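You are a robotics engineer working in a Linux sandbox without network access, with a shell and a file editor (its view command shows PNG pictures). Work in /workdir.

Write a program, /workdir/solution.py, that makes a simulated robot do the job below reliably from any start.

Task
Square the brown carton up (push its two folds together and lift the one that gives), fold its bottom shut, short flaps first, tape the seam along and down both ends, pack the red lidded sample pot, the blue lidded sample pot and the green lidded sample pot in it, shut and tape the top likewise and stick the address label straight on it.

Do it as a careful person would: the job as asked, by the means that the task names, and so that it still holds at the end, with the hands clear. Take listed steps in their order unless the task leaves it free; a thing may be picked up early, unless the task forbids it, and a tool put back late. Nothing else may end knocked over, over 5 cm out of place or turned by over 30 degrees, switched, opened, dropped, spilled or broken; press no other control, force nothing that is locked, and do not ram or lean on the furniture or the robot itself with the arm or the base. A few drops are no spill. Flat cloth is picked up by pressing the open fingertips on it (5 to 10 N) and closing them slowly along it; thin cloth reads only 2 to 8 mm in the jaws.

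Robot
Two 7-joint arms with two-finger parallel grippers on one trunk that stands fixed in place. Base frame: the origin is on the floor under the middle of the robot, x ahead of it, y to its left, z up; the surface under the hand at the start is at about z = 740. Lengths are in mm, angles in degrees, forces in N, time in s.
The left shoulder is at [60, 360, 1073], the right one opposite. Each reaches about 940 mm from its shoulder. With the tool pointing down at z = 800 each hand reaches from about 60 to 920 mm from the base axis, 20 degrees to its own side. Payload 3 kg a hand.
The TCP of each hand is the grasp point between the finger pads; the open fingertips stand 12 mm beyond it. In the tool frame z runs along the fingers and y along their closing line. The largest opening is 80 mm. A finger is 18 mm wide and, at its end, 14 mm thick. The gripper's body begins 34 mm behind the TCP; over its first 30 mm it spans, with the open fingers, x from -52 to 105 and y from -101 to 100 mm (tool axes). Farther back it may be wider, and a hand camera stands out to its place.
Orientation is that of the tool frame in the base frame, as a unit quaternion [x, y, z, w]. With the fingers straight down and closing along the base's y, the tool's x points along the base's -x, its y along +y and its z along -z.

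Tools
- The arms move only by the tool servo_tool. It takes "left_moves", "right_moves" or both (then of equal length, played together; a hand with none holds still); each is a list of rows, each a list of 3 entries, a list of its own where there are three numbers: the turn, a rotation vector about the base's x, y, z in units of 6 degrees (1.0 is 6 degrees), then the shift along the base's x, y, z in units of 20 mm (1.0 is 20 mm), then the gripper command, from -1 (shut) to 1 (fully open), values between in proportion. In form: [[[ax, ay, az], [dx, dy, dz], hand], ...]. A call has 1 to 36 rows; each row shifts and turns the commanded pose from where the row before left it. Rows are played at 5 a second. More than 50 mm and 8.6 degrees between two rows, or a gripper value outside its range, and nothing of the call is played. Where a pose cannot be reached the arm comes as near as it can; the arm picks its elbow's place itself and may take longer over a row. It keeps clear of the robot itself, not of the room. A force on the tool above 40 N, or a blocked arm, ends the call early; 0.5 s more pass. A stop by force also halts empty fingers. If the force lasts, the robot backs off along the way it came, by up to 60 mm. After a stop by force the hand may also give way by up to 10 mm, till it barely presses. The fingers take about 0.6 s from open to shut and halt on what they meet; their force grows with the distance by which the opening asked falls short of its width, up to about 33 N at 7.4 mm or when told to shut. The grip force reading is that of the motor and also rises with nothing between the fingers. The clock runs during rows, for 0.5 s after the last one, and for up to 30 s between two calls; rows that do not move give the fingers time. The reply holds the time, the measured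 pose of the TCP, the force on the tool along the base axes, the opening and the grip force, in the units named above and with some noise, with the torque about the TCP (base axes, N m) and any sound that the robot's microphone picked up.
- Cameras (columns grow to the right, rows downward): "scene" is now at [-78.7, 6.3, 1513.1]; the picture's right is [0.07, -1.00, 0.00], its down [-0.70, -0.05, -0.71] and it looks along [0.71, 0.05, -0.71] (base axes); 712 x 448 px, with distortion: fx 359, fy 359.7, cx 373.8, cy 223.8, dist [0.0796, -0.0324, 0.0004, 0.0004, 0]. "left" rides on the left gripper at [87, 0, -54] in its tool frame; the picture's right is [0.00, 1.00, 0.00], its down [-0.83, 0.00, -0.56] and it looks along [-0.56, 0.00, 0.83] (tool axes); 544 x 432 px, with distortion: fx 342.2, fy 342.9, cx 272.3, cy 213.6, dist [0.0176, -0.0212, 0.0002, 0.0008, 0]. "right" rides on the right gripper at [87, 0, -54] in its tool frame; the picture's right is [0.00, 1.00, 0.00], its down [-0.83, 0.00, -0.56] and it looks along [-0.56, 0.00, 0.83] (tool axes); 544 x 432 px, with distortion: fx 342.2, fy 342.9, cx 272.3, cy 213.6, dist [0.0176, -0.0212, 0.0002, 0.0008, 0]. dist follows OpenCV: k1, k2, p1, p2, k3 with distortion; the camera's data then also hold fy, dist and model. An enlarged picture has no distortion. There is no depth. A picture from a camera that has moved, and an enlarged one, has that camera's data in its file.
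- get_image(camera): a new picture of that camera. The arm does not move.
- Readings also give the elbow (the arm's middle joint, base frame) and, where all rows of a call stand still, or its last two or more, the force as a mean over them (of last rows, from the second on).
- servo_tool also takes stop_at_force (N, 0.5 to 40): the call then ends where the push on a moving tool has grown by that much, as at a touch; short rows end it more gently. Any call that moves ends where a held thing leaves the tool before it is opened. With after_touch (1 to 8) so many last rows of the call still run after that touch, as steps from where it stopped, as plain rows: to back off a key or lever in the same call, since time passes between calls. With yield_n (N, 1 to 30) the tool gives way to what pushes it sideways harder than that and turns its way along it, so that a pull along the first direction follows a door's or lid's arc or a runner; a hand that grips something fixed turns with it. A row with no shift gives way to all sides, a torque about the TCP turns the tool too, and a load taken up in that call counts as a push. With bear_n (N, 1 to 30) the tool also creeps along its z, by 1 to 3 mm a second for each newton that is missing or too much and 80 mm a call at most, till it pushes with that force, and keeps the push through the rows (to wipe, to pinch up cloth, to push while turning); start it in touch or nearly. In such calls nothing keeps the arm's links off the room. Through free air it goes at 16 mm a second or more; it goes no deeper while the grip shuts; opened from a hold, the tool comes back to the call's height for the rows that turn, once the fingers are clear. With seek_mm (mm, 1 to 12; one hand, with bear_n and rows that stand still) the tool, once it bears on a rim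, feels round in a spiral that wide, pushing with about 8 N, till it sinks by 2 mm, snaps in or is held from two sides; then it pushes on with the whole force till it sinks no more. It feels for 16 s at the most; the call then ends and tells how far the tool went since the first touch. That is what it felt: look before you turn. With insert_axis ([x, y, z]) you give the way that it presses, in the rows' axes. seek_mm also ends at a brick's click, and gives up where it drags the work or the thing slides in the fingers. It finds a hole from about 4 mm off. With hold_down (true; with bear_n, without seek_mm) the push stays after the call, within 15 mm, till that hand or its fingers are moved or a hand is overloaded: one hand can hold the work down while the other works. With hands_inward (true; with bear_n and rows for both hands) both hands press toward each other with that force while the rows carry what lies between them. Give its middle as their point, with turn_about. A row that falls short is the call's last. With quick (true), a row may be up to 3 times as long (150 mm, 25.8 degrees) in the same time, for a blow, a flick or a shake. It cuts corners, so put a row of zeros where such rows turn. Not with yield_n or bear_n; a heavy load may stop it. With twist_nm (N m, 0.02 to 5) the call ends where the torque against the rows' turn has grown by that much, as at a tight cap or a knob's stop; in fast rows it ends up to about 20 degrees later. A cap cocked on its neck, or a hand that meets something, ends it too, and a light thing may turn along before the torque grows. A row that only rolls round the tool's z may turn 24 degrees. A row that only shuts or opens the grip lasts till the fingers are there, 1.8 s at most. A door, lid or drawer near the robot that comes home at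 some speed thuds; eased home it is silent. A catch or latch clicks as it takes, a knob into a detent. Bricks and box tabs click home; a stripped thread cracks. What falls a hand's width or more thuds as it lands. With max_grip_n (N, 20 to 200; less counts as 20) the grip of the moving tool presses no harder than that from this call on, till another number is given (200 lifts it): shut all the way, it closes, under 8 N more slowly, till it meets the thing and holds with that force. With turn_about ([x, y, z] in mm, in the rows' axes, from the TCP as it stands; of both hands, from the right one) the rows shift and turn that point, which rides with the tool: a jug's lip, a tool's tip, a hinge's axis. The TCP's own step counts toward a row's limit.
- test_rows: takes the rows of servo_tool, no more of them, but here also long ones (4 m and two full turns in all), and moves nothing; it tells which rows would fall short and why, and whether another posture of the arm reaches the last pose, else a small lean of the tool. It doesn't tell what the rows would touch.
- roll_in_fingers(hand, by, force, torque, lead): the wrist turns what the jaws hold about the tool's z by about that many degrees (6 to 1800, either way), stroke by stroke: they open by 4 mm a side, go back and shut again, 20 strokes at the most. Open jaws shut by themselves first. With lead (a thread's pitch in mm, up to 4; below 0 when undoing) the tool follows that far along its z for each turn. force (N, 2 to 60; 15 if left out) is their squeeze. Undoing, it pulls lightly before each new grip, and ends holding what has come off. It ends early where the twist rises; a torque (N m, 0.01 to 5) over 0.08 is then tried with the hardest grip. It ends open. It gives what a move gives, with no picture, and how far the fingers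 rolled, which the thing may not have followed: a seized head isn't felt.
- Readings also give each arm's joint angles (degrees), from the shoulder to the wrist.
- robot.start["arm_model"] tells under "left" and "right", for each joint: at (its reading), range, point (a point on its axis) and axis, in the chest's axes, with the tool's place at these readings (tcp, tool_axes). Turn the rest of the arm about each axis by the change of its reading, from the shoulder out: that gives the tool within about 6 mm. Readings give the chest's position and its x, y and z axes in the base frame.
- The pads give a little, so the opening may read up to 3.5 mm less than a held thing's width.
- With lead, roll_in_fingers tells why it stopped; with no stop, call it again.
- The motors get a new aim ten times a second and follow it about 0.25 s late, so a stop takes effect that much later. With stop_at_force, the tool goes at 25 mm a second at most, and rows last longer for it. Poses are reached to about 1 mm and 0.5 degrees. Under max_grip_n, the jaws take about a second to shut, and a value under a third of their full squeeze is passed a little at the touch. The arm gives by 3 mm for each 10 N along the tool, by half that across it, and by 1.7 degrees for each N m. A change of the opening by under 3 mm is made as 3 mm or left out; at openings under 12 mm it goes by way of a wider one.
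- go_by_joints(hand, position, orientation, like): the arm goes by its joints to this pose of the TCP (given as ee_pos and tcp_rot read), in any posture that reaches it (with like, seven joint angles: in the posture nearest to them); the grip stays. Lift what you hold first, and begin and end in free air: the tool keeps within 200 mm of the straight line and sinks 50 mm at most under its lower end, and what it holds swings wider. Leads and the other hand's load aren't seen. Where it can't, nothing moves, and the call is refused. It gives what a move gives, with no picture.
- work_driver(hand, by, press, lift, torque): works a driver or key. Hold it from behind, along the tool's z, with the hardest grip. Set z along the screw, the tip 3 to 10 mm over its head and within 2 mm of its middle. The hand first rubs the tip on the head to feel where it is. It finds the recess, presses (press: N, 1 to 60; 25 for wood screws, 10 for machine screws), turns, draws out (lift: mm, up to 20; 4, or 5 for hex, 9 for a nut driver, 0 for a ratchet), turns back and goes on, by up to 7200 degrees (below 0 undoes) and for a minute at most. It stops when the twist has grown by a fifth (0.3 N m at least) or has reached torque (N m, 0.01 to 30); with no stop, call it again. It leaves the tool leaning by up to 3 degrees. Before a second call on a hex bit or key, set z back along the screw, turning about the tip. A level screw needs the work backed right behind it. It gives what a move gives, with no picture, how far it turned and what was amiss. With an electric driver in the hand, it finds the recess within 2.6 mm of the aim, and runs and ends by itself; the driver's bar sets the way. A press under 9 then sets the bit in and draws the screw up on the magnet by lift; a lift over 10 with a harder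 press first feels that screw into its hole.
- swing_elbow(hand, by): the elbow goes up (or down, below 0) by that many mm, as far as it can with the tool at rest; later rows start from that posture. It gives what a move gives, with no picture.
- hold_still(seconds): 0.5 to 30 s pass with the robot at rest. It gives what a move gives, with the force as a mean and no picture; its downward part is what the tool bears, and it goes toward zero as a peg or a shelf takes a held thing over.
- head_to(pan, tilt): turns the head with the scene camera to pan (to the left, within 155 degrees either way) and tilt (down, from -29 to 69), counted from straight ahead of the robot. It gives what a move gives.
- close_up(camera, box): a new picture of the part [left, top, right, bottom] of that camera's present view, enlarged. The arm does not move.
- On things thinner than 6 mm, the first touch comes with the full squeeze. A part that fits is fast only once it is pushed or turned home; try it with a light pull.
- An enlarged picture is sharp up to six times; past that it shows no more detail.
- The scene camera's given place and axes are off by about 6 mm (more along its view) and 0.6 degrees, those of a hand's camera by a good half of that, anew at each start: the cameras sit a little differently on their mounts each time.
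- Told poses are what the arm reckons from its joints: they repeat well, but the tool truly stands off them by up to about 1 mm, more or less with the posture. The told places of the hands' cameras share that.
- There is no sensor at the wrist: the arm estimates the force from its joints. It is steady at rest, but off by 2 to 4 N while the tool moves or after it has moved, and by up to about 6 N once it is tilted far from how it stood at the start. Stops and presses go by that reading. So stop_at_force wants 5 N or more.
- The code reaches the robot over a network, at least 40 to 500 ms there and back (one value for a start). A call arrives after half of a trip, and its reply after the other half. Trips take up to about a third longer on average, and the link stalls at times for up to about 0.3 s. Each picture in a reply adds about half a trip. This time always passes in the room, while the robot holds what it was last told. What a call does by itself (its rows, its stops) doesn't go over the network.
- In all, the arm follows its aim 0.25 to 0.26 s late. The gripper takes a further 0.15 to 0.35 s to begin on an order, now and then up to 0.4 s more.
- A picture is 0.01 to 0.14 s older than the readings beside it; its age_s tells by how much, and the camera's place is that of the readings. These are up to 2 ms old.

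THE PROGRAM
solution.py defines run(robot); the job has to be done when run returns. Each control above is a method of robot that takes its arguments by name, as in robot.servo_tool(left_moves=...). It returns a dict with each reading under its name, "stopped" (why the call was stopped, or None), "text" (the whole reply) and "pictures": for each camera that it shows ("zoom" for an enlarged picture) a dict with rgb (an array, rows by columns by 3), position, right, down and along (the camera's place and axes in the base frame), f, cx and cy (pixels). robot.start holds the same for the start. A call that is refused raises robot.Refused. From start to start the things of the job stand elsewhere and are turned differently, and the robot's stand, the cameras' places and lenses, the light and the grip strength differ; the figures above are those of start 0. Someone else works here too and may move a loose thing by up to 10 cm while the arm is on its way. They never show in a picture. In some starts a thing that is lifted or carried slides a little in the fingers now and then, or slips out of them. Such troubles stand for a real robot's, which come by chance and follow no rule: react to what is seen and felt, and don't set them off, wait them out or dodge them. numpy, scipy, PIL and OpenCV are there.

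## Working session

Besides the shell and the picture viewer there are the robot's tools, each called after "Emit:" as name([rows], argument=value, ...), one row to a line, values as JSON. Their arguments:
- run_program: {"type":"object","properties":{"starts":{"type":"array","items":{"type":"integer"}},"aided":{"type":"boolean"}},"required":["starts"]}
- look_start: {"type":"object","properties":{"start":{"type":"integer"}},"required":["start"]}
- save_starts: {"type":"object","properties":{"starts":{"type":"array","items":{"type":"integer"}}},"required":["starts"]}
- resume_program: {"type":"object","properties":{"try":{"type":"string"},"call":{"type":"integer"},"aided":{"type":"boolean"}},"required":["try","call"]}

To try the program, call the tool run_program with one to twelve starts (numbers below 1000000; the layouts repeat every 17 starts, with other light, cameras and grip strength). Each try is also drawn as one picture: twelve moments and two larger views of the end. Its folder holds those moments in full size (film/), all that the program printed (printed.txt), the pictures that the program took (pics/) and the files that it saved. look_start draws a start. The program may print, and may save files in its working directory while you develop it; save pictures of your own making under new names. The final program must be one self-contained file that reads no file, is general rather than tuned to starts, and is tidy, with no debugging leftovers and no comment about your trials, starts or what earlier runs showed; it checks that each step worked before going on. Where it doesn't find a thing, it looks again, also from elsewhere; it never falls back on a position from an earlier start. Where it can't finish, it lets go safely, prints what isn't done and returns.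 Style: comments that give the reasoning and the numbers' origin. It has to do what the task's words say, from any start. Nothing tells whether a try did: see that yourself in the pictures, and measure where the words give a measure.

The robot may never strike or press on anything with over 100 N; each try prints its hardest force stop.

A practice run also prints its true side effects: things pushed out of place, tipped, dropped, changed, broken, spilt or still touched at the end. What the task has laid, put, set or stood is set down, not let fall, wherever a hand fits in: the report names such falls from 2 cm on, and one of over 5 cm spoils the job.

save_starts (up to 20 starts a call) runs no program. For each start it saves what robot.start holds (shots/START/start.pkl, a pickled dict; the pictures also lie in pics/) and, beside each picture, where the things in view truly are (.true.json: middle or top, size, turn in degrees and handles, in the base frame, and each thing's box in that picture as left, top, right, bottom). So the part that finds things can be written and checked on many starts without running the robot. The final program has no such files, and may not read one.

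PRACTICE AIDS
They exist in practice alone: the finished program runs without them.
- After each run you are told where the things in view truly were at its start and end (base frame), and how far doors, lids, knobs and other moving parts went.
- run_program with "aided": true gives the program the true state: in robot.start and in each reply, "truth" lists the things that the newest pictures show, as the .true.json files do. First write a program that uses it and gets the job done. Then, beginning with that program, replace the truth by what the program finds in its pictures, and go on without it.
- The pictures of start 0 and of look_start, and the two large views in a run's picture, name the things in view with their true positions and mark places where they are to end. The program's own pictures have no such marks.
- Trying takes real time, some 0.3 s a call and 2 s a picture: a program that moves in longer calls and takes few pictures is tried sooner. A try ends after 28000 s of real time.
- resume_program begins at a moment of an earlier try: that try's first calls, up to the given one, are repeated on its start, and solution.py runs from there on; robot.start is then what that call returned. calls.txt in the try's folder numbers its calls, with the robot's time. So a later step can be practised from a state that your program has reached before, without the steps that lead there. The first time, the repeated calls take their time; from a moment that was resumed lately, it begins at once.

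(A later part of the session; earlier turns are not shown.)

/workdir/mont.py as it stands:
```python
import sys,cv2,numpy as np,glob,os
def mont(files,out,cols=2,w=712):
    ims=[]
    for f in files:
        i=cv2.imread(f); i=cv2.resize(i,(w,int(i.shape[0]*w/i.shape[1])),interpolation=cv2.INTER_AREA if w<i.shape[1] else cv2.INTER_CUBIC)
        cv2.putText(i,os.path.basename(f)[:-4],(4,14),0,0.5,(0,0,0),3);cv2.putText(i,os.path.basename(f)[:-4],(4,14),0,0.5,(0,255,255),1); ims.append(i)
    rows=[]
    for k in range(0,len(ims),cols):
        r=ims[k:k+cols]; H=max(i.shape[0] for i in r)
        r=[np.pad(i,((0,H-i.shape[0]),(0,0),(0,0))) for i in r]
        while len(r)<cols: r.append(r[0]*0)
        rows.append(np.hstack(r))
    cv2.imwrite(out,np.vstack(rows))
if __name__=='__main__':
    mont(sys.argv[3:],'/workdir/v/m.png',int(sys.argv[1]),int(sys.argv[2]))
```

```bash
cd /workdir && grep -n "was moved\|still_there" solution.py; ls runs/139_start110/pics | grep png | tr '\n' ' '; cat runs/139_start110/calls.txt | tr '\n' ';'; sed -n 800,1130p solution.py
```

```text
731:    def still_there(self, thing, views, fixed=()):
957:                if self.eyes.still_there(thing, self.eyes.take([hand]), self.others(thing)):
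1067:        require(self.eyes.still_there(start, self.eyes.take(SIDE, start.middle())), 'the carton was moved')
1605:        if not self.eyes.still_there(self.carton, self.eyes.take((), self.carton.middle())):
000_left.png 000_right.png 000_scene.png 003_left.png 004_right.png 005_scene.png 006_zoom.png 009_left.png 010_right.png 012_left.png 013_right.png 016_left.png 017_right.png 018_zoom.png 022_left.png 023_right.png 024_zoom.png 031_left.png 032_right.png 033_zoom.png 037_left.png 038_right.png 039_zoom.png 043_left.png 044_right.png 045_zoom.png 049_left.png 050_right.png 051_zoom.png 1 1.1 s head_to;2 3.2 s servo_tool;3 3.3 s get_image;4 3.6 s get_image;5 3.8 s get_image;6 3.9 s close_up;7 14.0 s servo_tool;8 14.1 s get_image;9 14.2 s get_image;10 17.1 s servo_tool;11 17.1 s get_image;12 17.3 s get_image;13 19.9 s servo_tool;14 20.0 s get_image;15 20.2 s get_image;16 20.3 s close_up;17 34.5 s servo_tool;18 36.1 s servo_tool;19 36.1 s get_image;20 36.3 s get_image;21 36.4 s close_up;22 42.3 s servo_tool;23 44.1 s go_by_joints;24 45.9 s go_by_joints;25 48.8 s servo_tool;26 48.9 s get_image;27 49.0 s get_image;28 49.2 s close_up;29 58.7 s servo_tool;30 60.3 s servo_tool;31 60.4 s get_image;32 60.5 s get_image;33 60.7 s close_up;34 66.5 s servo_tool;35 69.5 s servo_tool;36 69.5 s get_image;37 69.7 s get_image;38 69.8 s close_up;39 79.2 s servo_tool;40 80.8 s servo_tool;41 80.9 s get_image;42 81.1 s get_image;43 81.2 s close_up;44 87.0 s servo_tool;45 89.2 s go_by_joints;46 91.4 s go_by_joints;AT_REST = (0, -8, 0, 127, 0, 62, 0)
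ELBOW_OUT = (-70, 65, 68, 130, -115, 35, -10)

# Where the work is done, ahead of the robot: near enough for the gun to reach round the far end, and so
# near the table's edge that the hands stay clear of the leaflet behind and can get low at the near end.
SQUARING_X, STATION_X, FINAL_X = 575.0, 605.0, 660.0

# Places (x, y) in the carton, then heading and tilt of the pot as it is set down and the lean of the
# fingers on it: chosen so that the wide gripper clears the walls, the open flaps and the earlier pots.
POT_SLOTS = {'red': (42, -38, -17.5, -22, 20), 'blue': (47, 22, 33.5, -21, 14), 'green': (-48, 0, -28, 17, 19)}
CARTON_FLOOR = TABLE + 7.5

# The gun is held this far ahead of the middle of its handle: as near to its weight as the roll lets the fingers.
GUN_GRIP = 62.0
ROLLER = vec(234.8 - GUN_GRIP, -33.1, 2.5)        # from there, in the gun's axes
TAPE_ASIDE = TAPE_WIDTH / 4                       # at most: half of what the tape should lap over each flap

# The leaflet shows the label beside the middle of the top; this far aside, it ends 5 mm inside the edge.
LABEL_ASIDE = 30.0

ALL_SHUT = dict.fromkeys(FLAPS, SHUT)


def view_pose(target, heading, tilt, distance):
    """The pose whose camera looks at the target along a heading, tilt degrees off the vertical. The part
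    of the picture that the fingers leave free is centred 27 degrees off the tool's axis."""
    R = rot(Z, heading) @ rot(Y, 27 - tilt) @ DOWN
    return Pose(target - R @ (CAMERA_AT + distance * vec(-sind(27), 0, cosd(27))), R, 80.0)


class Job:
    """Every step starts from what was last seen and ends with a check, so a failed one can be done again."""

    def __init__(self, robot):
        self.arms = Arms(robot)
        self.eyes = Eyes(self.arms)
        self.carton = self.expected = self.board = self.feeder = None
        self.loose = {}             # the gun and the pots that are not packed yet, by name
        self.homes = {}             # where those lay that have been taken and not put back
        self.gun = None             # how the tape gun sits in the right hand
        self.strip_laid = False     # a whole strip lies on the seam and waits to be checked
        self.station = None         # where the squared carton is worked on
        self.release = None         # how to put down what the hands carry just now

    def plan(self):
        return [('find the things', self.survey),
                ('square the carton', self.square),
                ('stand the carton bottom up', self.stand_up),
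                ('fold the short bottom flaps', self.fold_bottom_ends),
                ('turn the seam toward the robot', self.turn_lengthwise),
                ('shut and tape the bottom', self.seal),
                ('put the tape gun by', self.tidy_gun),
                ('turn the carton over', self.turn_over),
                ('open the top flaps', self.splay),
                ('pack the pots', self.pack),
                ('fold the short top flaps', self.fold_top_ends),
                ('shut and tape the top', self.seal),
                ('lay the label on', self.lay_label),
                ('press the label down', self.press_label),
                ('push the carton back from the edge', self.push_back),
                ('leave the tape gun in its place', self.tidy_gun)]

    def attempt(self, step, tries=3):
        for left in reversed(range(tries)):
            try:
                return step()
            except (Failed, self.arms.robot.Refused) as trouble:
                self.let_go()
                require(left, trouble)
                print(f'Trying again: {trouble}.')
                if self.station:
                    self.look(self.expected, flaps=FLAPS * 2)       # twice, as each flap hides parts of the others

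    def let_go(self):
        """Puts down what is carried and takes both hands clear. A stop on the way does not hinder the rest."""
        release, self.release = self.release, None
        for action in filter(None, (release, self.park)):
            for _ in range(2):
                with suppress(Failed, self.arms.robot.Refused):
                    action()
                    break

    # ---- getting about and looking

    def park(self, *hands):
        """Takes hands up and out to their own sides, and only there turns them back."""
        arms, hands = self.arms, hands or tuple(SIDE)
        paths = {}
        for hand in hands:
            p = arms.aim[hand].p
            up = vec(min(p[0], 720), p[1] + 30 * SIDE[hand], max(p[2], 1050))
            out = vec(PARK[hand].p[0], (up[1] + PARK[hand].p[1]) / 2, max(up[2], 1080))
            paths[hand] = [Pose(up), Pose(out), PARK[hand]]
        try:
            arms.move(**paths)
        except OutOfReach:      # the hands are up by now, but a wrist has wound itself up
            for hand in hands:
                arms.go_by_joints(hand, PARK[hand], AT_REST)
        for hand in hands:
            arms.unwind(hand, 30)

    def look(self, expected, hands=tuple(SIDE), flaps=()):
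        """Finds the carton, either as expected or still as it was, and the named flaps at any angle."""
        eyes, target, views = self.eyes, expected.middle(), []
        self.expected = expected
        for heading, tilt in ((55, 40), (105, 38), (75, 50)):
            self.arms.move(**{hand: view_pose(target, -heading * SIDE[hand], tilt, 410) for hand in hands})
            views += eyes.take(hands, None if views else target)
            if len(views) < 3:      # one hand has to look from two sides to tell a shift from a shear
                continue
            guesses = [expected, self.carton]
            if expected.rests_on == 'side':     # the folds may have sprung back to any angle
                guesses += [replace(expected, shear=shear) for shear in (8.0, 16.0, 25.0, 45.0, 57.0, 70.0)]
            carton = eyes.find(guesses, views) or eyes.find(guesses, views, 144, 48)
            if carton:
                for name in reversed(flaps) if carton.rests_on in CREASE_Z else ():     # the long ones hide the short
                    carton = replace(carton, **{name: flap_angle(carton, name, views)})
                (self.carton,), _ = eyes.refine([carton], views, learn=len(hands) == 2)
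                for hand in hands if len(hands) == 2 else ():
                    self.arms.unwind(hand, 40)
                return self.carton
        raise Failed('the carton is not to be seen')

    def others(self, thing):
        return [solid for other in (self.carton, *self.loose.values()) if other.name != thing.name
                for solid in other.solids()]

    def seek(self, thing, hand):
        """Finds a thing that is not where it was: it may have been moved by 100 mm, or have dropped."""
        target = thing.frame(BOARD_TOP + 30).origin
        self.park(hand)
        for heading, tilt, reach, turn in ((0, 15, 168, 48), (60, 25, 168, 48), (-40, 25, 168, 48), (0, 25, 288, 180)):
            self.arms.move(**{hand: view_pose(target, -heading * SIDE[hand], tilt, 400)})
            views = self.eyes.take([hand], target, reach + 132)
            seen = self.eyes.find([thing], views, reach, turn, self.others(thing))
            if seen:
                foot = BOARD_TOP if self.board.bears(seen) else TABLE
                return seen if isinstance(seen, Feeder) else replace(seen, foot=foot)
        raise Failed(f'the {thing.name} is not to be seen')

    def approach(self, hand, thing, poses, posture=None):
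        """Takes the hand along poses(thing) and looks from each, since someone may move the thing while
        the arm is on its way. It is measured from all but the last, which is too near to show it whole.
        If a posture is given, the arm takes it up in the free air over the last pose."""
        for _ in range(4):
            *far, _ = poses(thing)
            for stage in range(len(far)):
                self.arms.move(**{hand: poses(thing)[stage]})
                seen = self.eyes.find([thing], self.eyes.take([hand]), fixed=self.others(thing))
                if not seen:
                    break
                thing = seen
            else:
                last = poses(thing)[-1]
                if posture:
                    self.arms.go_by_joints(hand, shifted(last, 140 * Z), posture)
                self.arms.move(**{hand: last}, step=25)
                if self.eyes.still_there(thing, self.eyes.take([hand]), self.others(thing)):
                    return thing
            thing = self.seek(thing, hand)
        raise Failed(f'the {thing.name} does not stay in its place')

    def pick(self, name, grip_of, width, heights):
        """Lifts the gun or a pot through those heights with the right hand, again if it slips out. Returns
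        the grip's pose at the place where it lay at first, since it belongs there."""
        arms = self.arms
        for _ in range(4):
            thing = self.loose[name] = self.approach(
                'right', self.loose[name], lambda thing: [shifted(grip_of(thing), up * Z) for up in (130, 38)])
            grip, home = grip_of(thing), self.homes.setdefault(name, thing)
            stopped = (arms.move(right=grip, step=5, stop_at_force=15, may_stop=True)
                       or arms.move(right=Pose(gap=0), may_stop=True))
            if not stopped and abs(arms.gap('right') - width) < 3:
                arms.move(right=[Pose(grip.p + up * Z) for up in heights], step=20, may_stop=True)
                if abs(arms.gap('right') - width) < 3:
                    self.loose[name] = home
                    return grip_of(home)
            print(f'Trying again: the {name} is not in the hand.')
            arms.move(right=Pose(gap=grip.gap))
            arms.move(right=Pose(grip.p + heights[-1] * Z))
        raise Failed(f'the {name} cannot be picked up')

    def put_back(self, name, grip, lift):
        """Sets what the right hand carries down where it was taken, by touch."""
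        arms, held = self.arms, grip._replace(gap=None)
        self.release = None
        if arms.gap('right') > 10:      # else it has slipped out on the way
            arms.move(right=[shifted(held, lift * Z), shifted(held, 30 * Z)])
            arms.move(right=shifted(held, -5 * Z), step=4, stop_at_force=6, may_stop=True)
            arms.move(right=Pose(gap=grip.gap))
            self.homes.pop(name, None)
            arms.move(right=shifted(grip, 150 * Z), step=20)

    def top_frame(self):
        """Level with the upper long creases, x ahead and y to the left along the carton's sides."""
        carton = self.carton
        return Frame((carton.x, carton.y, CREASE_Z[carton.rests_on]), nearest(carton.yaw, 0, 90))

    def survey(self):
        """Finds everything on the table. Fitting the large things to views from many sides also tells how
        the cameras sit on their mounts, which the small things and all later looks depend on."""
        arms, eyes = self.arms, self.eyes
        table, reach = vec(700, 0, TABLE + 20), (204, 564)

        def everywhere(guess, views):
            seen = eyes.find([guess], views, reach, 54)
            require(seen, f'the {guess.name} is not to be seen')
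            return seen

        arms.call('head_to', pan=0, tilt=45)
        self.park()
        if self.carton:     # a second try: from elsewhere
            arms.move(**{hand: view_pose(table + side * 280 * Y, -30 * side, 25, 420) for hand, side in SIDE.items()})
        self.carton = Carton(*table[:2], -90, 'side', FLAT)
        overview = eyes.take(SIDE, table, 480)
        guesses = self.carton, Board(*table[:2]), Feeder(*table[:2])
        large = [search(guess, overview, reach, 54)[0] for guess in guesses]
        large, _ = eyes.refine(large, overview, blurs=(8, 8, 6, 6, 4, 4, 3, 3))
        middle, views = large[0].middle(), list(overview)
        middle[:2] = np.clip(middle[:2], (550, -150), (780, 200))
        for heading, tilt, distance, aside in ((0, 27, 330, 150), (50, 40, 420, 0), (95, 35, 380, 0)):
            arms.move(**{hand: view_pose(middle + side * aside * Y, -heading * side, tilt, distance)
                         for hand, side in SIDE.items()})
            views += eyes.take(SIDE)
        views += eyes.take((), middle)
        blurs = (8, 6, 5, 4, 3, 3, 2, 2, 1.5, 1.5, 1, 1, 1)
        large, shares = eyes.refine(large, views, blurs=blurs)
        for thing, share in zip(large, shares):
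            require(share > 0.25, f'the {thing.name} is not to be seen')
        (self.carton, self.board, self.feeder), _ = eyes.refine(large, views, blurs=blurs, learn=True)
        for guess in (Gun(*table[:2]), *(Pot(*table[:2], colour=colour) for colour in POT_SLOTS)):
            self.loose[guess.name] = everywhere(guess, overview)
        # The station leaves the open flaps room beside the board. If that puts it far to the left, the
        # carton is turned toward the right shoulder, so that the gun still reaches its far end.
        y = self.board_edge() + 190
        self.station = Thing(STATION_X, y, -np.clip((y + 30) / 10, 0, 12))
        self.expected = self.carton

    def board_edge(self):
        """The y of the board's left edge, beside the place of work."""
        board = self.board
        return board.y + 115 / cosd(board.yaw) + (SQUARING_X - board.x) * np.tan(np.radians(board.yaw))

    # ---- squaring

    def square(self):
        if self.carton.shear < 25:
            self.slide_flat()
            self.push_folds()
            require(self.carton.shear > 25, 'the carton stayed flat')
        if self.carton.shear < 70:
            self.overfold()
            require(self.carton.shear > 70, 'the carton sprang back')

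    def slide_flat(self):
        """Drags the flat carton straight, with just a finger's room between its right fold and the board."""
        arms, start = self.arms, self.carton
        goal = replace(start, x=SQUARING_X, y=self.board_edge() + 29 + FLAT_RIGHT, yaw=-90.0, shear=FLAT)

        def press(side, part, height):
            # The two layers are 7 and 8 mm thick under the hands, so a height of 4 presses with about 8 N.
            x, y, yaw = (getattr(start, name) * (1 - part) + getattr(goal, name) * part for name in ('x', 'y', 'yaw'))
            along = -60 if side > 0 else 200
            return Frame((x, y, TABLE), yaw).tips((along, 0, height + (side < 0)), down(side * X), 0)

        arms.both(press, [(0, 200), (0, 25)])
        arms.both(press, [(0, 4)], step=5)
        require(self.eyes.still_there(start, self.eyes.take(SIDE, start.middle())), 'the carton was moved')
        arms.both(press, [(1, 4)], step=8, turn=2)
        arms.both(press, [(1, 40), (1, 250)])
        require(self.look(goal).apart(goal) < 15, 'the carton did not slide to its place')

    def push_folds(self):
        """Pushes the two folds together and lifts the right one, which gives, along its arc. The left fold
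        lies on the table; it follows to the right, which keeps the rising wall's hands off the feeder."""
        arms, frame = self.arms, self.carton.frame()
        near, gap, first, top = -28, 16, max(self.carton.shear, FLAT), 84

        def slide(angle):
            return np.interp(angle, [max(first, 20), 55, top], [0, 36, 50])

        def force(angle):
            # Only friction lifts the fold: it needs a hard push at first and less as the walls gain leverage.
            return np.interp(angle, [6, 11, 20, 32, 47], [33, 28, 20, 13, 5])

        def squeeze(angle):
            return force(angle) / 2.4 + slack       # the arms give by about 2.4 N a millimetre

        def left(angle, off=0.0, up=0.0):
            lean = np.interp(angle, [45, top], [0, 28])
            # The fingertips stay 3 mm clear of the table as they slide: in touch with it they can jam.
            rise = 2 * FINGER * sind(lean)
            x = FLAT_LEFT + squeeze(angle) + slide(angle) - CARD * sind(angle) + rise / np.tan(np.radians(angle))
            z = np.interp(angle, [11, 25], [2, 3]) + rise
            return frame.tips((x - off, near, z + up), rot(Y, -lean) @ down(-X), gap, x=-FINGER)

        def right(angle, off=0.0, up=0.0):
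            x = FLAT_RIGHT - squeeze(angle) + slide(angle) + WIDTH * (cosd(angle) - 1) + CARD * sind(angle)
            # The tips meet the fold just under its crease, 8.4 mm up: pushed lower down, it stays shut.
            z = 5.5 + WIDTH * (sind(angle) - sind(FLAT))
            return frame.tips((x + off, near, z + up), down(-X), gap, x=FINGER)

        def push():
            return (arms.force('right') - arms.force('left')) @ frame.R[:, 0] / 2

        def sweep(angles, loose=False):
            ways = [(a, (squeeze(a) + 3) * loose) for a in angles]
            arms.move(left=[left(*way) for way in ways], right=[right(*way) for way in ways])

        slack = -force(first) / 2.4 - 6
        arms.move(left=[left(first, 0, 250), left(first, 0, 20)], right=[right(first, 0, 250), right(first, 0, 20)])
        arms.move(left=left(first), right=right(first), step=5)
        self.release = lambda: sweep(steps(arms.reached('right', right, first, top), first, 3), loose=True)
        free, slack = push(), -3.0
        for _ in range(3):
            arms.move(left=left(first), right=right(first), step=3)
            missing = force(first) - (push() - free)
            if missing < 1.5:
                break
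            slack += min(missing / 2.4, 4)
        self.expected = replace(self.carton, y=self.carton.y - 20, shear=12.0)
        sweep([a for a in np.r_[steps(FLAT, 11, 0.7), steps(11, 41, 2.5)[1:]] if a > first])
        require(push() - free < 17, 'the carton stayed flat')
        self.expected = replace(self.carton, y=self.carton.y - 46, shear=34.0)
        sweep(steps(41, top, 3)[1:])
        self.release = None
        # The stiff folds spring back to about a third of the way; the right hand lets them down gently.
        arms.move(right=[right(a, slide(top) - slide(a) + (top - a) * 0.15) for a in steps(top - 4, 34, 4)])
        arms.move(left=left(top, 2, 15), right=right(34, 50, 25), step=10)
        arms.move(left=left(top, 2, 250), right=right(34, 50, 180))
        self.look(self.expected)
```

```bash
cd /workdir && sed -n 250,800p solution.py
```

```text
    across = unit(np.cross(along, vec(1, 1, 0.1)))
    return Solid(start + along, np.column_stack([across * radius, np.cross(unit(along), across) * radius, along]),
                 round=True)


@dataclass
class Thing:
    """Something that stands on the table. Its freedoms are the fields that pictures have to tell, and it
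    counts as seen if it reaches the least fitness in one of them (see fitness(): about 1 at best)."""
    x: float
    y: float
    yaw: float = 0.0

    freedoms = ('x', 'y', 'yaw')
    least = 0.7

    def frame(self, z=TABLE):
        return Frame((self.x, self.y, z), self.yaw)

    def apart(self, other):
        """How far it lies from the other, counting a degree as a millimetre."""
        return np.linalg.norm([self.x - other.x, self.y - other.y, self.yaw - other.yaw])


class Board(Thing):
    """The blue board under the pots and the tape gun."""

    name = 'board'

    def solids(self):
        return [block(self.frame(), (0, 0, 4), (320, 230, 8), 'blue')]

    def bears(self, thing):
        x, y, _ = self.frame().local(thing.frame().origin)
        return abs(x) < 160 and abs(y) < 115


@dataclass
class Label(Thing):
    """The address label, heading from its bar code to its first line."""
    z: float = FEEDER_TOP

    name = 'label'

    def solids(self):
        return [block(self.frame(self.z), (0, 0, 0), (LABEL_LENGTH, LABEL_WIDTH, 0.2), 'white')]


@dataclass
class Tape(Thing):
    """A strip of tape, as far as it lies on the seam."""
    z: float = TABLE

    name = 'tape'
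    freedoms = ('y', 'yaw')
    least = 0.53        # brown on brown, so only its edges count: one of them alone reaches about 0.35

    def solids(self):
        return [block(self.frame(self.z), (0, 0, 0), (LENGTH + 2 * CARD, TAPE_WIDTH, 0.2))]


class Feeder(Thing):
    """The label's feeder on its board, placed by the label that juts out of it."""

    name = 'label feeder'

    def label(self):
        return Label(self.x, self.y, self.yaw)

    def solids(self):
        frame = self.frame(BOARD_TOP)
        return self.label().solids() + [block(frame, (37, 0, 37), (108, 117, 74)),
                                        block(frame, (16.5, 0, -4), (179, 150, 8), 'blue')]


@dataclass
class Gun(Thing):
    """The tape gun lying on its side, heading from its handle to its head: handle, roll and hub."""
    foot: float = BOARD_TOP

    name = 'tape gun'
    least = 0.57        # from near by, part of it is outside the picture

    def solids(self):
        frame = self.frame(self.foot + HANDLE_HEIGHT)
        return [block(frame, (5.5, 0, 0), (129, 21, 31), 'red'),
                block(frame, (130, 27, 1), (108, 108, 50), round=True),
                block(frame, (130, 27, 26), (75.6, 75.6, 0.2), 'red', round=True)]


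@dataclass
class Pot(Thing):
    colour: str = ''
    foot: float = BOARD_TOP

    freedoms = ('x', 'y')
    least = 0.82        # more than its edges alone can reach, so the colour has to be right too

    @property
    def name(self):
        return self.colour + ' pot'

    def solids(self):
        frame = self.frame(self.foot + POT_HEIGHT)
        return [block(frame, (0, 0, -5.5), (47.2, 47.2, 11.5), self.colour, round=True),
                block(frame, (0, 0, -27), (41.2, 41.2, 32), round=True)]


FLAPS = ('far', 'near', 'left', 'right')
FLAT, SHUT = 2.0, 90.0


@dataclass
class Carton(Thing):
    """Placed by the middle of the face that it rests on and the heading of its length (on end: of its axis)."""
    rests_on: str = 'side'   # 'side' (a long wall), 'flaps' (bottom up), 'end' (a short wall) or 'bottom'
    shear: float = 90.0      # angle between its long and short walls
    far: float = 0.0         # the four upper flaps, named for yaw 0: 0 stands straight, below 0 leans out
    near: float = 0.0
    left: float = 0.0
    right: float = 0.0

    name = 'carton'
    least = 0.5         # many of its edges are brown on brown

    def middle(self):
        if self.rests_on == 'side':
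            return self.frame().point(WIDTH * cosd(self.shear) / 2, 0, WIDTH * sind(self.shear) / 2)
        return self.frame(CREASE_Z.get(self.rests_on, TABLE + 160) - 20).origin

    @property
    def freedoms(self):
        shear = ('shear',) if self.shear != FLAT else ()
        flaps = FLAPS if self.rests_on in CREASE_Z else ()
        return ('x', 'y', 'yaw') + shear + tuple(name for name in flaps if getattr(self, name) != SHUT)

    def solids(self):
        """Three panels for each wall in turn (right, far, left, near): the wall, its upper and its lower flap."""
        across = WIDTH * vec(cosd(self.shear), sind(self.shear), 0)
        corners = np.array([-X * LENGTH / 2, X * LENGTH / 2, X * LENGTH / 2 + across, -X * LENGTH / 2 + across])
        if self.rests_on == 'side':
            axes, height = np.column_stack([X, Z, -Y]), CARD
        elif self.rests_on == 'end':
            corners, axes, height = corners - across / 2, rot(Y, 90), LENGTH / 2 + CARD
        else:
            corners, axes, height = corners - across / 2, np.eye(3), CREASE_Z[self.rests_on] - LONG_CREASE - TABLE
        lower = SHUT if self.rests_on == 'bottom' else 0
        panels = []
        for index, upper in enumerate((self.right, self.far, self.left, self.near)):
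            along = (corners[(index + 1) % 4] - corners[index]) / 2
            out = np.cross(unit(along), Z)
            middle = corners[index] + along + out * CARD / 2
            crease, spare = ((LONG_CREASE, 1), (SHORT_CREASE, -1))[index % 2]
            panels.append((middle, along, out, Z * crease))
            for end, angle in ((1, upper), (-1, lower)):
                reach = (end * Z * cosd(angle) - out * sind(angle)) * (FLAP + 1) / 2
                panels.append((middle + end * crease * Z + reach, along + unit(along) * spare,
                               unit(np.cross(reach, along)), reach))
        frame = self.frame(TABLE + height)
        R = frame.R @ axes
        return [Solid(frame.origin + R @ middle, R @ np.column_stack([along, normal * CARD / 2, up]), 'brown')
                for middle, along, normal, up in panels]


@dataclass
class Held(Thing):
    """A thing that was taken at the pose grip and is now carried at the pose hand. Between flat pads it
    can only slide along the tool's x and z (here x and y) and turn about their closing line (yaw)."""
    thing: Thing = None
    grip: Pose = None
    hand: Pose = None

    def solids(self):
        R = self.hand.R @ rot(Y, self.yaw) @ self.grip.R.T
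        origin = self.place_of(np.zeros(3))
        return [solid._replace(centre=origin + R @ (solid.centre - self.grip.p), axes=R @ solid.axes)
                for solid in self.thing.solids()]

    def place_of(self, point):
        """Where a point of the thing is now, given in the tool's axes as it was taken."""
        return self.hand.p + self.hand.R @ (vec(self.x, 0, self.y) + rot(Y, self.yaw) @ point)

    def correct(self, pose):
        """The pose that brings the thing where the given one would have, had it not slid."""
        R = pose.R @ rot(Y, -self.yaw)
        return Pose(pose.p - R @ vec(self.x, 0, self.y), R, pose.gap)


def arm_solids(arms, hand):
    """The arm, as far as it blocks a view: fingers, gripper, camera, wrist, forearm and upper arm."""
    p, R, elbow = arms.place(hand), arms.attitude(hand), vec(*arms.read[hand + '_elbow'])
    boxes = [((0, side * (arms.gap(hand) / 2 + 12), -11), (13, 14, 25)) for side in (-1, 1)]
    boxes += [((0, 0, -68), (34, 106, 36)), ((26, 0, -64), (82, 24, 22))]
    wrist = p - 210 * R[:, 2]
    return ([Solid(p + R @ vec(*centre), R * vec(*half)) for centre, half in boxes]
            + [rod(p - 100 * R[:, 2], p - 290 * R[:, 2], 58), rod(wrist, elbow, 100),
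               rod(elbow, vec(60, 360 * SIDE[hand], 1073), 90)])


def hidden(points, eye, solids):
    """Which of the points a solid hides from the eye. Solids are shrunk by 0.3 mm to spare their own edges."""
    found = np.zeros(len(points), bool)
    for solid in solids:
        sizes = np.linalg.norm(solid.axes, axis=0)
        inverse = np.linalg.inv(solid.axes * np.maximum(sizes - 0.3, 0.01) / sizes).T
        start, ray = (points - solid.centre) @ inverse, (eye - points) @ inverse + 1e-9
        enter, leave = np.sort([(-1 - start) / ray, (1 - start) / ray], axis=0)
        if solid.round:
            a, b, c = ((p[:, :2] * q[:, :2]).sum(1) for p, q in ((ray, ray), (start, ray), (start, start)))
            root = np.sqrt(np.maximum(b * b - a * (c - 1), 0))
            enter[:, 0], leave[:, 0] = (-b - root) / a, (-b + root) / a
        found |= np.maximum(enter.max(1), 0) < np.minimum(leave.min(1), 1)
    return found


class Marks:
    """Points on a shape's edges (with their directions) or faces, which follow the shape as it changes."""

    def __init__(self, solids, spacing, faces=False):
        marks = []
        for index, solid in enumerate(solids):
            counts = np.round(2 * np.linalg.norm(solid.axes, axis=0) / spacing).astype(int)
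            for at, way in (self._on_faces if faces else self._on_edges)(solid, counts):
                marks.append((index, at, way))
        self.index, self.at, self.way = (np.array(column) for column in zip(*marks))

    @staticmethod
    def _spread(count):
        return (np.arange(count) + 0.5) / count * 2 - 1 if count else ()

    def _on_edges(self, solid, counts):
        if solid.round:
            for angle, z in product(180 * self._spread(3 * counts[0]), (-1, 1)):
                yield (cosd(angle), sind(angle), z), (-sind(angle), cosd(angle), 0)
            return
        for axis in range(3):
            for a, b, c in product(self._spread(counts[axis]), (-1, 1), (-1, 1)):
                yield np.roll((a, b, c), axis), np.eye(3)[axis]

    def _on_faces(self, solid, counts):
        for axis in (2,) if solid.round else range(3):
            for a, b, c in product((-1, 1), *(self._spread(counts[(axis + k) % 3]) for k in (1, 2))):
                if not solid.round or np.hypot(b, c) < 0.95:
                    yield np.roll((a, b, c), axis), X

    def on(self, solids):
        centres, axes = (np.array([solid[k] for solid in solids])[self.index] for k in (0, 1))
        ways = np.einsum('nij,nj->ni', axes, self.way)
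        return centres + np.einsum('nij,nj->ni', axes, self.at), ways / np.linalg.norm(ways, axis=1)[:, None]


# ---------------------------------------------------------------------------------------- pictures

# Hue, its allowed spread and least chroma in CIE Lab; wide, since light and colour cast vary and lids glare.
COLOURS = {'brown': (90, 30, 11), 'blue': (268, 40, 5), 'red': (35, 35, 7), 'green': (145, 32, 7)}
CAMERAS = ('left', 'right', 'scene')


class View:
    """A picture without lens distortion, its edges and colours, the camera that took it and the solids
    that stood in its way."""

    BINS = 8

    def __init__(self, camera, picture, mount, blocks):
        self.camera, self.mount, self.blocks = camera, mount, blocks
        self.eye = np.array(picture['position'], float)
        self.axes = np.array([picture[name] for name in ('right', 'down', 'along')], float)
        self.focal = vec(picture['f'], picture.get('fy') or picture['f'])
        self.centre = vec(picture['cx'], picture['cy'])
        rgb = np.ascontiguousarray(picture['rgb'], np.uint8)
        if picture.get('dist') is not None:
            lens = np.array([[self.focal[0], 0, self.centre[0]], [0, self.focal[1], self.centre[1]], [0, 0, 1]])
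            rgb = cv2.undistort(rgb, lens, np.array(picture['dist'], float))
        self.size = vec(*rgb.shape[1::-1])
        if camera in SIDE:      # a hand's own fingertips show from 0.28 focal lengths below the centre
            self.size[1] = self.centre[1] + 0.28 * self.focal[1]
        self.lab = cv2.GaussianBlur(cv2.cvtColor(rgb.astype(np.float32) / 255, cv2.COLOR_RGB2Lab), (0, 0), 0.8)
        dx, dy = (cv2.Sobel(self.lab, cv2.CV_32F, *order, scale=1 / 8) for order in ((1, 0), (0, 1)))
        # Products of the colour gradients: they give the contrast across any direction.
        self.slopes = cv2.GaussianBlur(np.dstack([(dx * dx).sum(2), (dx * dy).sum(2), (dy * dy).sum(2)]), (0, 0), 0.6)
        # Most of a picture is plain, so a low quantile of the contrast measures its grain.
        self.grain = max(np.sqrt(np.percentile(self.slopes[..., 0] + self.slopes[..., 2], 25)), 0.3)
        self._distances, self._maps = None, {}

    def local(self, points):
        """Points in the camera's axes, corrected for how it sits on its mount."""
        seen = (points - self.eye) @ self.axes.T - self.mount[:3]
        return seen - np.cross(np.radians(self.mount[3:]), seen)

    def pixels(self, seen):
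        return self.centre + self.focal * seen[..., :2] / np.maximum(seen[..., 2:], 1)

    def project(self, points):
        return self.pixels(self.local(points))

    def scale(self, point):
        """Pixels a millimetre at that point."""
        return self.focal[0] / np.linalg.norm(point - self.eye)

    def normals(self, points, ways):
        along = self.project(points + ways) - self.project(points)
        return along[:, ::-1] * (1, -1) / (np.linalg.norm(along, axis=1)[:, None] + 1e-9)

    def layers(self, points, ways):
        """Which layer of the edge map holds edges that run those ways."""
        u, v = self.normals(points, ways).T
        return np.round(np.arctan2(v, u) / np.pi * self.BINS).astype(int) % self.BINS

    def inside(self, pixels):
        u, v = pixels[..., 0], pixels[..., 1]
        return (u > 5) & (v > 5) & (u < self.size[0] - 6) & (v < self.size[1] - 6)

    def shows(self, points, solids):
        shown = self.inside(self.project(points))
        shown[shown] = ~hidden(points[shown], self.eye, solids + self.blocks)
        return shown

    def edge_map(self, blur):
        """For each direction, how much nearer a pixel is to such an edge than its surroundings are."""
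        if self._distances is None:
            xx, xy, yy = cv2.split(self.slopes)
            angle, contrast = np.arctan2(2 * xy, xx - yy) / 2, np.sqrt(xx + yy) / self.grain * 20
            dx, dy = (np.int16(contrast * part) for part in (np.cos(angle), np.sin(angle)))
            edges = cv2.Canny(dx, dy, 40, 70, L2gradient=True) > 0
            self._distances = [
                cv2.distanceTransform(np.uint8(~edges | (abs(nearest(np.degrees(angle), way, 180) - way) > 20)),
                                      cv2.DIST_L2, 3) for way in np.arange(self.BINS) * 180 / self.BINS]
        blur = int(np.clip(round(blur), 1, 16))
        if blur not in self._maps:
            near = [np.exp(-0.5 * (np.minimum(distance, 5 * blur) / blur) ** 2) for distance in self._distances]
            self._maps[blur] = np.array([m - 0.7 * cv2.blur(m, (8 * blur + 9,) * 2) for m in near], np.float16)
        return self._maps[blur]

    def colour_map(self, colour):
        """From 0 to 1, how much each pixel has that colour."""
        if colour not in self._maps:
            light, a, b = cv2.split(self.lab)
            chroma = np.hypot(a, b)
            if colour == 'white':
                match = np.clip((light - 50) / 15, 0, 1) * np.clip((16 - chroma) / 6, 0, 1)
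            else:
                hue, spread, least = COLOURS[colour]
                off = abs(nearest(np.degrees(np.arctan2(b, a)), hue, 360) - hue)
                match = np.clip((spread - off) / 10, 0, 1) * np.clip((chroma - least) / 6, 0, 1)
            self._maps[colour] = match
        return self._maps[colour]

    def in_hue(self, points, colour):
        """How many of the points show in the very hue of that colour: shaded card comes within 20 degrees of red."""
        u, v = (self.project(points).T + 0.5).astype(int)
        (hue, spread, _), (_, a, b) = COLOURS[colour], self.lab[v, u].T
        off = abs(nearest(np.degrees(np.arctan2(b, a)), hue, 360) - hue)
        return ((off < spread - 20) & (np.hypot(a, b) > 14)).sum()

    def edges_near(self, pixels, normals, blur):
        """How far along its normal each pixel is from an edge that runs its way, and how sure that is."""
        reach = int(2.5 * blur + 2)
        shifts = np.arange(-reach, reach + 1)
        at = np.float32(pixels[:, None] + shifts[:, None] * normals[:, None])
        xx, xy, yy = np.moveaxis(cv2.remap(self.slopes, at[..., 0], at[..., 1], cv2.INTER_LINEAR), 2, 0)
        u, v = normals[:, :1], normals[:, 1:]
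        across = np.maximum(u * u * xx + 2 * u * v * xy + v * v * yy, 0)
        contrast = np.sqrt(across) / self.grain
        before, here, after = contrast[:, :-2], contrast[:, 1:-1], contrast[:, 2:]
        peak = (here > before) & (here >= after)
        offsets = shifts[1:-1] + peak * (after - before) / (2 * np.maximum(2 * here - before - after, 1e-6))
        aligned = (across / (xx + yy + 1e-9))[:, 1:-1] ** 6
        weights = peak * aligned * here ** 2 / (here ** 2 + 9) * np.exp(-0.5 * (offsets / blur) ** 2)
        total = weights.sum(1)
        return (weights * offsets).sum(1) / (total + 1e-9), np.minimum(total, 1)


def fitness(solids, views, blur_mm, fixed=(), shifts=np.zeros((1, 3)), turns=(0,), pivot=np.zeros(3)):
    """How well the solids match the views in edges and colour, for each turn about the pivot (rows) and
    each shift (columns). The fixed solids only hide them."""
    size = max(np.linalg.norm(solid.axes) for solid in solids)
    edges, faces = Marks(solids, size / 6), Marks(solids, size / 4, faces=True)
    colours = np.array([solid.colour or '' for solid in solids])[faces.index]
    score = np.zeros((len(turns), len(shifts)))
    for view in views:
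        moved = np.float32(view.local(pivot + shifts) - view.local(pivot))[:, None]
        for marks in (edges, faces):
            points, ways = marks.on(solids)
            shown = ~hidden(points, view.eye, solids + list(fixed))
            if marks is faces:
                shown &= colours != ''
            if not shown.any():
                continue
            if marks is faces:
                names, layer = np.unique(colours[shown], return_inverse=True)
                maps = np.array([view.colour_map(name) for name in names]) * 0.4
            else:
                maps = view.edge_map(blur_mm * view.scale(solids[0].centre))
            for row, turn in enumerate(turns):
                R = rot(Z, turn)
                turned = (points[shown] - pivot) @ R.T + pivot
                if marks is edges:
                    layer = view.layers(turned, ways[shown] @ R.T)
                pixels = view.pixels(np.float32(view.local(turned)) + moved)
                inside = view.inside(pixels)
                u, v = np.moveaxis((pixels * inside[..., None] + 0.5).astype(np.int32), 2, 0)
                score[row] += (maps[layer, v, u] * inside).mean(1, dtype=np.float32)
    return score / len(views)


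def search(guess, views, reach, turn=0.0, fixed=()):
    """The best match within reach (along x and y) and turn of the guess: a coarse grid first, then a
    fine one round each of its three best places. Returns the thing and its fitness."""
    def tried(thing, reach, turn, step):
        xs, ys = (np.arange(-int(r / step), int(r / step) + 1) * step for r in np.broadcast_to(reach, 2))
        shifts = np.array(list(product(xs, ys, [0])))
        turns = steps(-turn, turn, step / 2) if turn and 'yaw' in thing.freedoms else [0.0]
        score = fitness(thing.solids(), views, 0.8 * step, fixed, shifts, turns, thing.frame().origin)
        while True:
            row, column = np.unravel_index(score.argmax(), score.shape)
            dx, dy, _ = shifts[column]
            yield replace(thing, x=thing.x + dx, y=thing.y + dy, yaw=thing.yaw + turns[row]), score.max()
            score[:, np.linalg.norm(shifts - shifts[column], axis=1) < 2.5 * step] = -1

    step = 6.0 if isinstance(guess, Pot) else 12.0
    coarse = tried(guess, reach, turn, step)
    return max((next(tried(next(coarse)[0], step, min(turn, step / 2), step / 4)) for _ in range(3)),
               key=lambda found: found[1])


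def flap_angle(carton, name, views):
    """The angle at which that flap makes the whole carton match best. Each 8 mm of edge in a picture counts
    once, for or against: else a shut flap, whose edges all lie on others, would match even where it is not."""
    marks, stretch = Marks(carton.solids(), 4), 8

    def match(angle):
        solids = replace(carton, **{name: angle}).solids()
        points, ways = marks.on(solids)
        # An edge of the tape can pass for the flap's rim, so the expected angle has a start of about that length.
        length = 260 * np.exp(-((angle - getattr(carton, name)) / 20) ** 2)
        for view in views:
            shown, scale = view.shows(points, solids), view.scale(carton.middle())
            pixels, layer = view.project(points[shown]), view.layers(points[shown], ways[shown])
            u, v = (pixels.T + 0.5).astype(int)
            _, cell, sharing = np.unique(np.column_stack([pixels // (stretch * scale), layer]), axis=0,
                                         return_inverse=True, return_counts=True)
            # The map reads about 0.8 on an edge and 0 off it.
            length += stretch * ((view.edge_map(3 * scale)[layer, v, u] - 0.4) / sharing[cell.ravel()]).sum()
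        return length

    return max(np.arange(-90, SHUT + 1, 6), key=match)


class Eyes:
    """Finds things by fitting their edges to pictures, and learns on the way how the cameras sit."""

    def __init__(self, arms):
        self.arms, self.scene = arms, None
        self.mounts = np.zeros((len(CAMERAS), 6))
        # The stated errors of the cameras' places and axes, as an information matrix.
        errors = np.array([[3, 3, 4, .3, .3, .3]] * 2 + [[5, 5, 9, .5, .5, .5]])
        self.known = np.diag(errors.ravel() ** -2.0)

    def view(self, camera, picture):
        blocks = [solid for hand in SIDE if hand != camera for solid in arm_solids(self.arms, hand)]
        return View(camera, picture, self.mounts[CAMERAS.index(camera)], blocks)

    def take(self, hands, target=None, size=230):
        """New views from those hands and, given a target, the scene camera's close-up of size mm round it."""
        robot = self.arms.robot
        views = [self.view(hand, robot.get_image(camera=hand)['pictures'][hand]) for hand in hands]
        if target is not None:
            scene = self.scene = self.scene or self.view('scene', robot.get_image(camera='scene')['pictures']['scene'])
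            centre, half = scene.project(target), size * scene.focal / scene.local(target)[2] * (1, 0.75)
            box = np.clip([centre - half, centre + half], 0, scene.size).astype(int).ravel().tolist()
            views.append(self.view('scene', robot.close_up(camera='scene', box=box)['pictures']['zoom']))
        return views

    def find(self, guesses, views, reach=36, turn=12, fixed=()):
        """The guess that matches best, fitted to the views, or None if even that one is not there."""
        thing, _ = max((search(guess, views, reach, turn, fixed) for guess in guesses), key=lambda found: found[1])
        (thing,), (share,) = self.refine([thing], views, fixed)
        best = max(fitness(thing.solids(), [view], 3, fixed)[0, 0] for view in views)
        return thing if share > 0.25 and best > thing.least else None

    def still_there(self, thing, views, fixed=()):
        """Whether the thing is where it was, from views that may show only a part of it."""
        (seen,), (share,) = self.refine([thing], views, fixed)
        return share > 0.3 and seen.apart(thing) < 8

    def in_hand(self, held, views, xs, ys):
        """How a carried thing sits in the fingers, given the slides it may have made, or None if it is gone."""
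        slides = product(xs, ys, range(-24, 25, 6))
        guesses = sorted((replace(held, x=x, y=y, yaw=yaw) for x, y, yaw in slides),
                         key=lambda guess: fitness(guess.solids(), views, 5)[0, 0])
        fits = [self.refine([guess], views, blurs=(8, 6, 5, 4, 3, 2, 2, 1.5, 1)) for guess in guesses[-5:]]
        likely = {share: held for (held,), (share,) in fits if share > 0.3 and held.x < max(xs) + 3}
        return likely[max(likely)] if likely else None

    def refine(self, things, views, fixed=(), blurs=(5, 4, 3, 3, 2, 2, 1.5, 1, 1), learn=False):
        """Pulls the things' edges onto the nearest edges in the views (Gauss-Newton, with the search
        narrowing). Returns the things and the share of each one's edges that were found."""
        things = list(things)
        free = [(index, name) for index, thing in enumerate(things) for name in thing.freedoms]
        size = len(free) + self.mounts.size
        mounts = self.mounts.copy()
        marks = [Marks(thing.solids(), 9 if isinstance(thing, Carton) else 4) for thing in things]
        for blur in blurs:
            shapes = [thing.solids() for thing in things]
            normal, pull = np.zeros((size, size)), np.zeros(size)
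            found, sought = np.zeros(len(things)), np.zeros(len(things))
            for index, thing in enumerate(things):
                points, ways = marks[index].on(shapes[index])
                nudged = {column: marks[index].on(replace(thing, **{name: getattr(thing, name) + 0.1}).solids())[0]
                          for column, (owner, name) in enumerate(free) if owner == index}
                for view in views:
                    shown = view.shows(points, sum(shapes, list(fixed)))
                    if shown.sum() < 5:
                        continue
                    seen, normals = view.local(points[shown]), view.normals(points[shown], ways[shown])
                    pixels, scale = view.pixels(seen), max(1.0, view.focal[0] / 700)
                    offsets, weights = view.edges_near(pixels, normals, blur * scale)
                    changed = {column: view.local(others[shown]) for column, others in nudged.items()}
                    changes = [*np.eye(3), *(np.cross(np.radians(axis), seen) for axis in np.eye(3))]
                    for column, change in enumerate(changes, len(free) + 6 * CAMERAS.index(view.camera)):
                        changed[column] = seen - 0.1 * change
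                    slopes = np.zeros((len(pixels), size))
                    for column, others in changed.items():
                        slopes[:, column] = ((view.pixels(others) - pixels) * normals).sum(1) / 0.1
                    found[index] += weights.sum()
                    sought[index] += len(weights)
                    # Neighbouring marks err alike, so a view counts as no more than 25 readings good to a pixel.
                    weights = weights * min(0.3, 25 / len(weights)) / scale ** 2
                    normal += slopes.T @ (slopes * weights[:, None])
                    pull += slopes.T @ (offsets * weights)
            normal += np.diag([0.02] * len(free) + [0] * self.mounts.size)
            normal[len(free):, len(free):] += self.known
            pull[len(free):] -= self.known @ (self.mounts - mounts).ravel()
            step = np.linalg.solve(normal, pull)
            for (index, name), change in zip(free, step):
                things[index] = replace(things[index], **{name: getattr(things[index], name) + change})
            self.mounts += step[len(free):].reshape(self.mounts.shape)
        if learn:
            self.known = np.linalg.inv(np.linalg.inv(normal)[len(free):, len(free):])
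        else:
            self.mounts[:] = mounts
        return things, found / np.maximum(sought, 30)


# --------------------------------------------------------------------------------------------- job

PARK = {'left': Pose(vec(560, 380, 1080), DOWN, 80.0), 'right': Pose(vec(560, -330, 1080), DOWN, 80.0)}

# Postures (joint angles): at rest with the elbow up, and the left arm with its elbow out to the side.
AT_REST = (0, -8, 0, 127, 0, 62, 0)
```

```bash
cd /workdir && python3 -c "
from mont import mont
d='runs/139_start110/pics/'
mont([d+f+'.png' for f in ['016_left','017_right','018_zoom','022_left','023_right','024_zoom','031_left','032_right','033_zoom','037_left','038_right','039_zoom']],'v/m.png',3,540)"; ls *.py; cat runs/139_start110/pics/022_left.json; echo; cat runs/139_start110/pics/024_zoom.json
```

```text
card.py
cev.py
cev2.py
data.py
dry.py
e.py
edge.py
endpics.py
ex.py
exp.py
exp_fall.py
exp_head.py
exp_old.py
fdata.py
fev.py
fev2.py
fev3.py
fg.py
fit.py
fit2.py
fit3.py
fit4.py
fit5.py
flapchk.py
ftest.py
ftest2.py
kin.py
lay.py
lib.py
lk.py
lk2.py
mont.py
room.py
room2.py
s2.py
scan.py
solution.py
solution_v2.py
solution_v3.py
solution_v4.py
solution_v5.py
sub.py
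t1.py
t10.py
t11.py
t12.py
t2.py
t3.py
t4.py
t5.py
t6.py
t7.py
t8.py
t9.py
tails.py
tapeboth.py
tapechk.py
tapeneg.py
tik.py
vis.py
{"position": [673.0, 37.4, 814.8], "right": [-0.9989, 0.0469, -0.0014], "down": [0.0382, 0.8277, 0.5599], "along": [0.0274, 0.5593, -0.8285], "f": 342.2, "cx": 272.3, "cy": 213.6, "fy": 342.9, "dist": [0.0176, -0.0212, 0.0002, 0.0008, 0], "model": "radial", "age_s": 0.041}
{"position": [-79.4, -0.1, 1513.0], "right": [-0.002, -1.0, 0.0], "down": [-0.706, 0.0014, -0.7083], "along": [0.7083, -0.0015, -0.706], "f": 1406.3, "cx": 337.0, "cy": 215.6, "age_s": 0.026}
```

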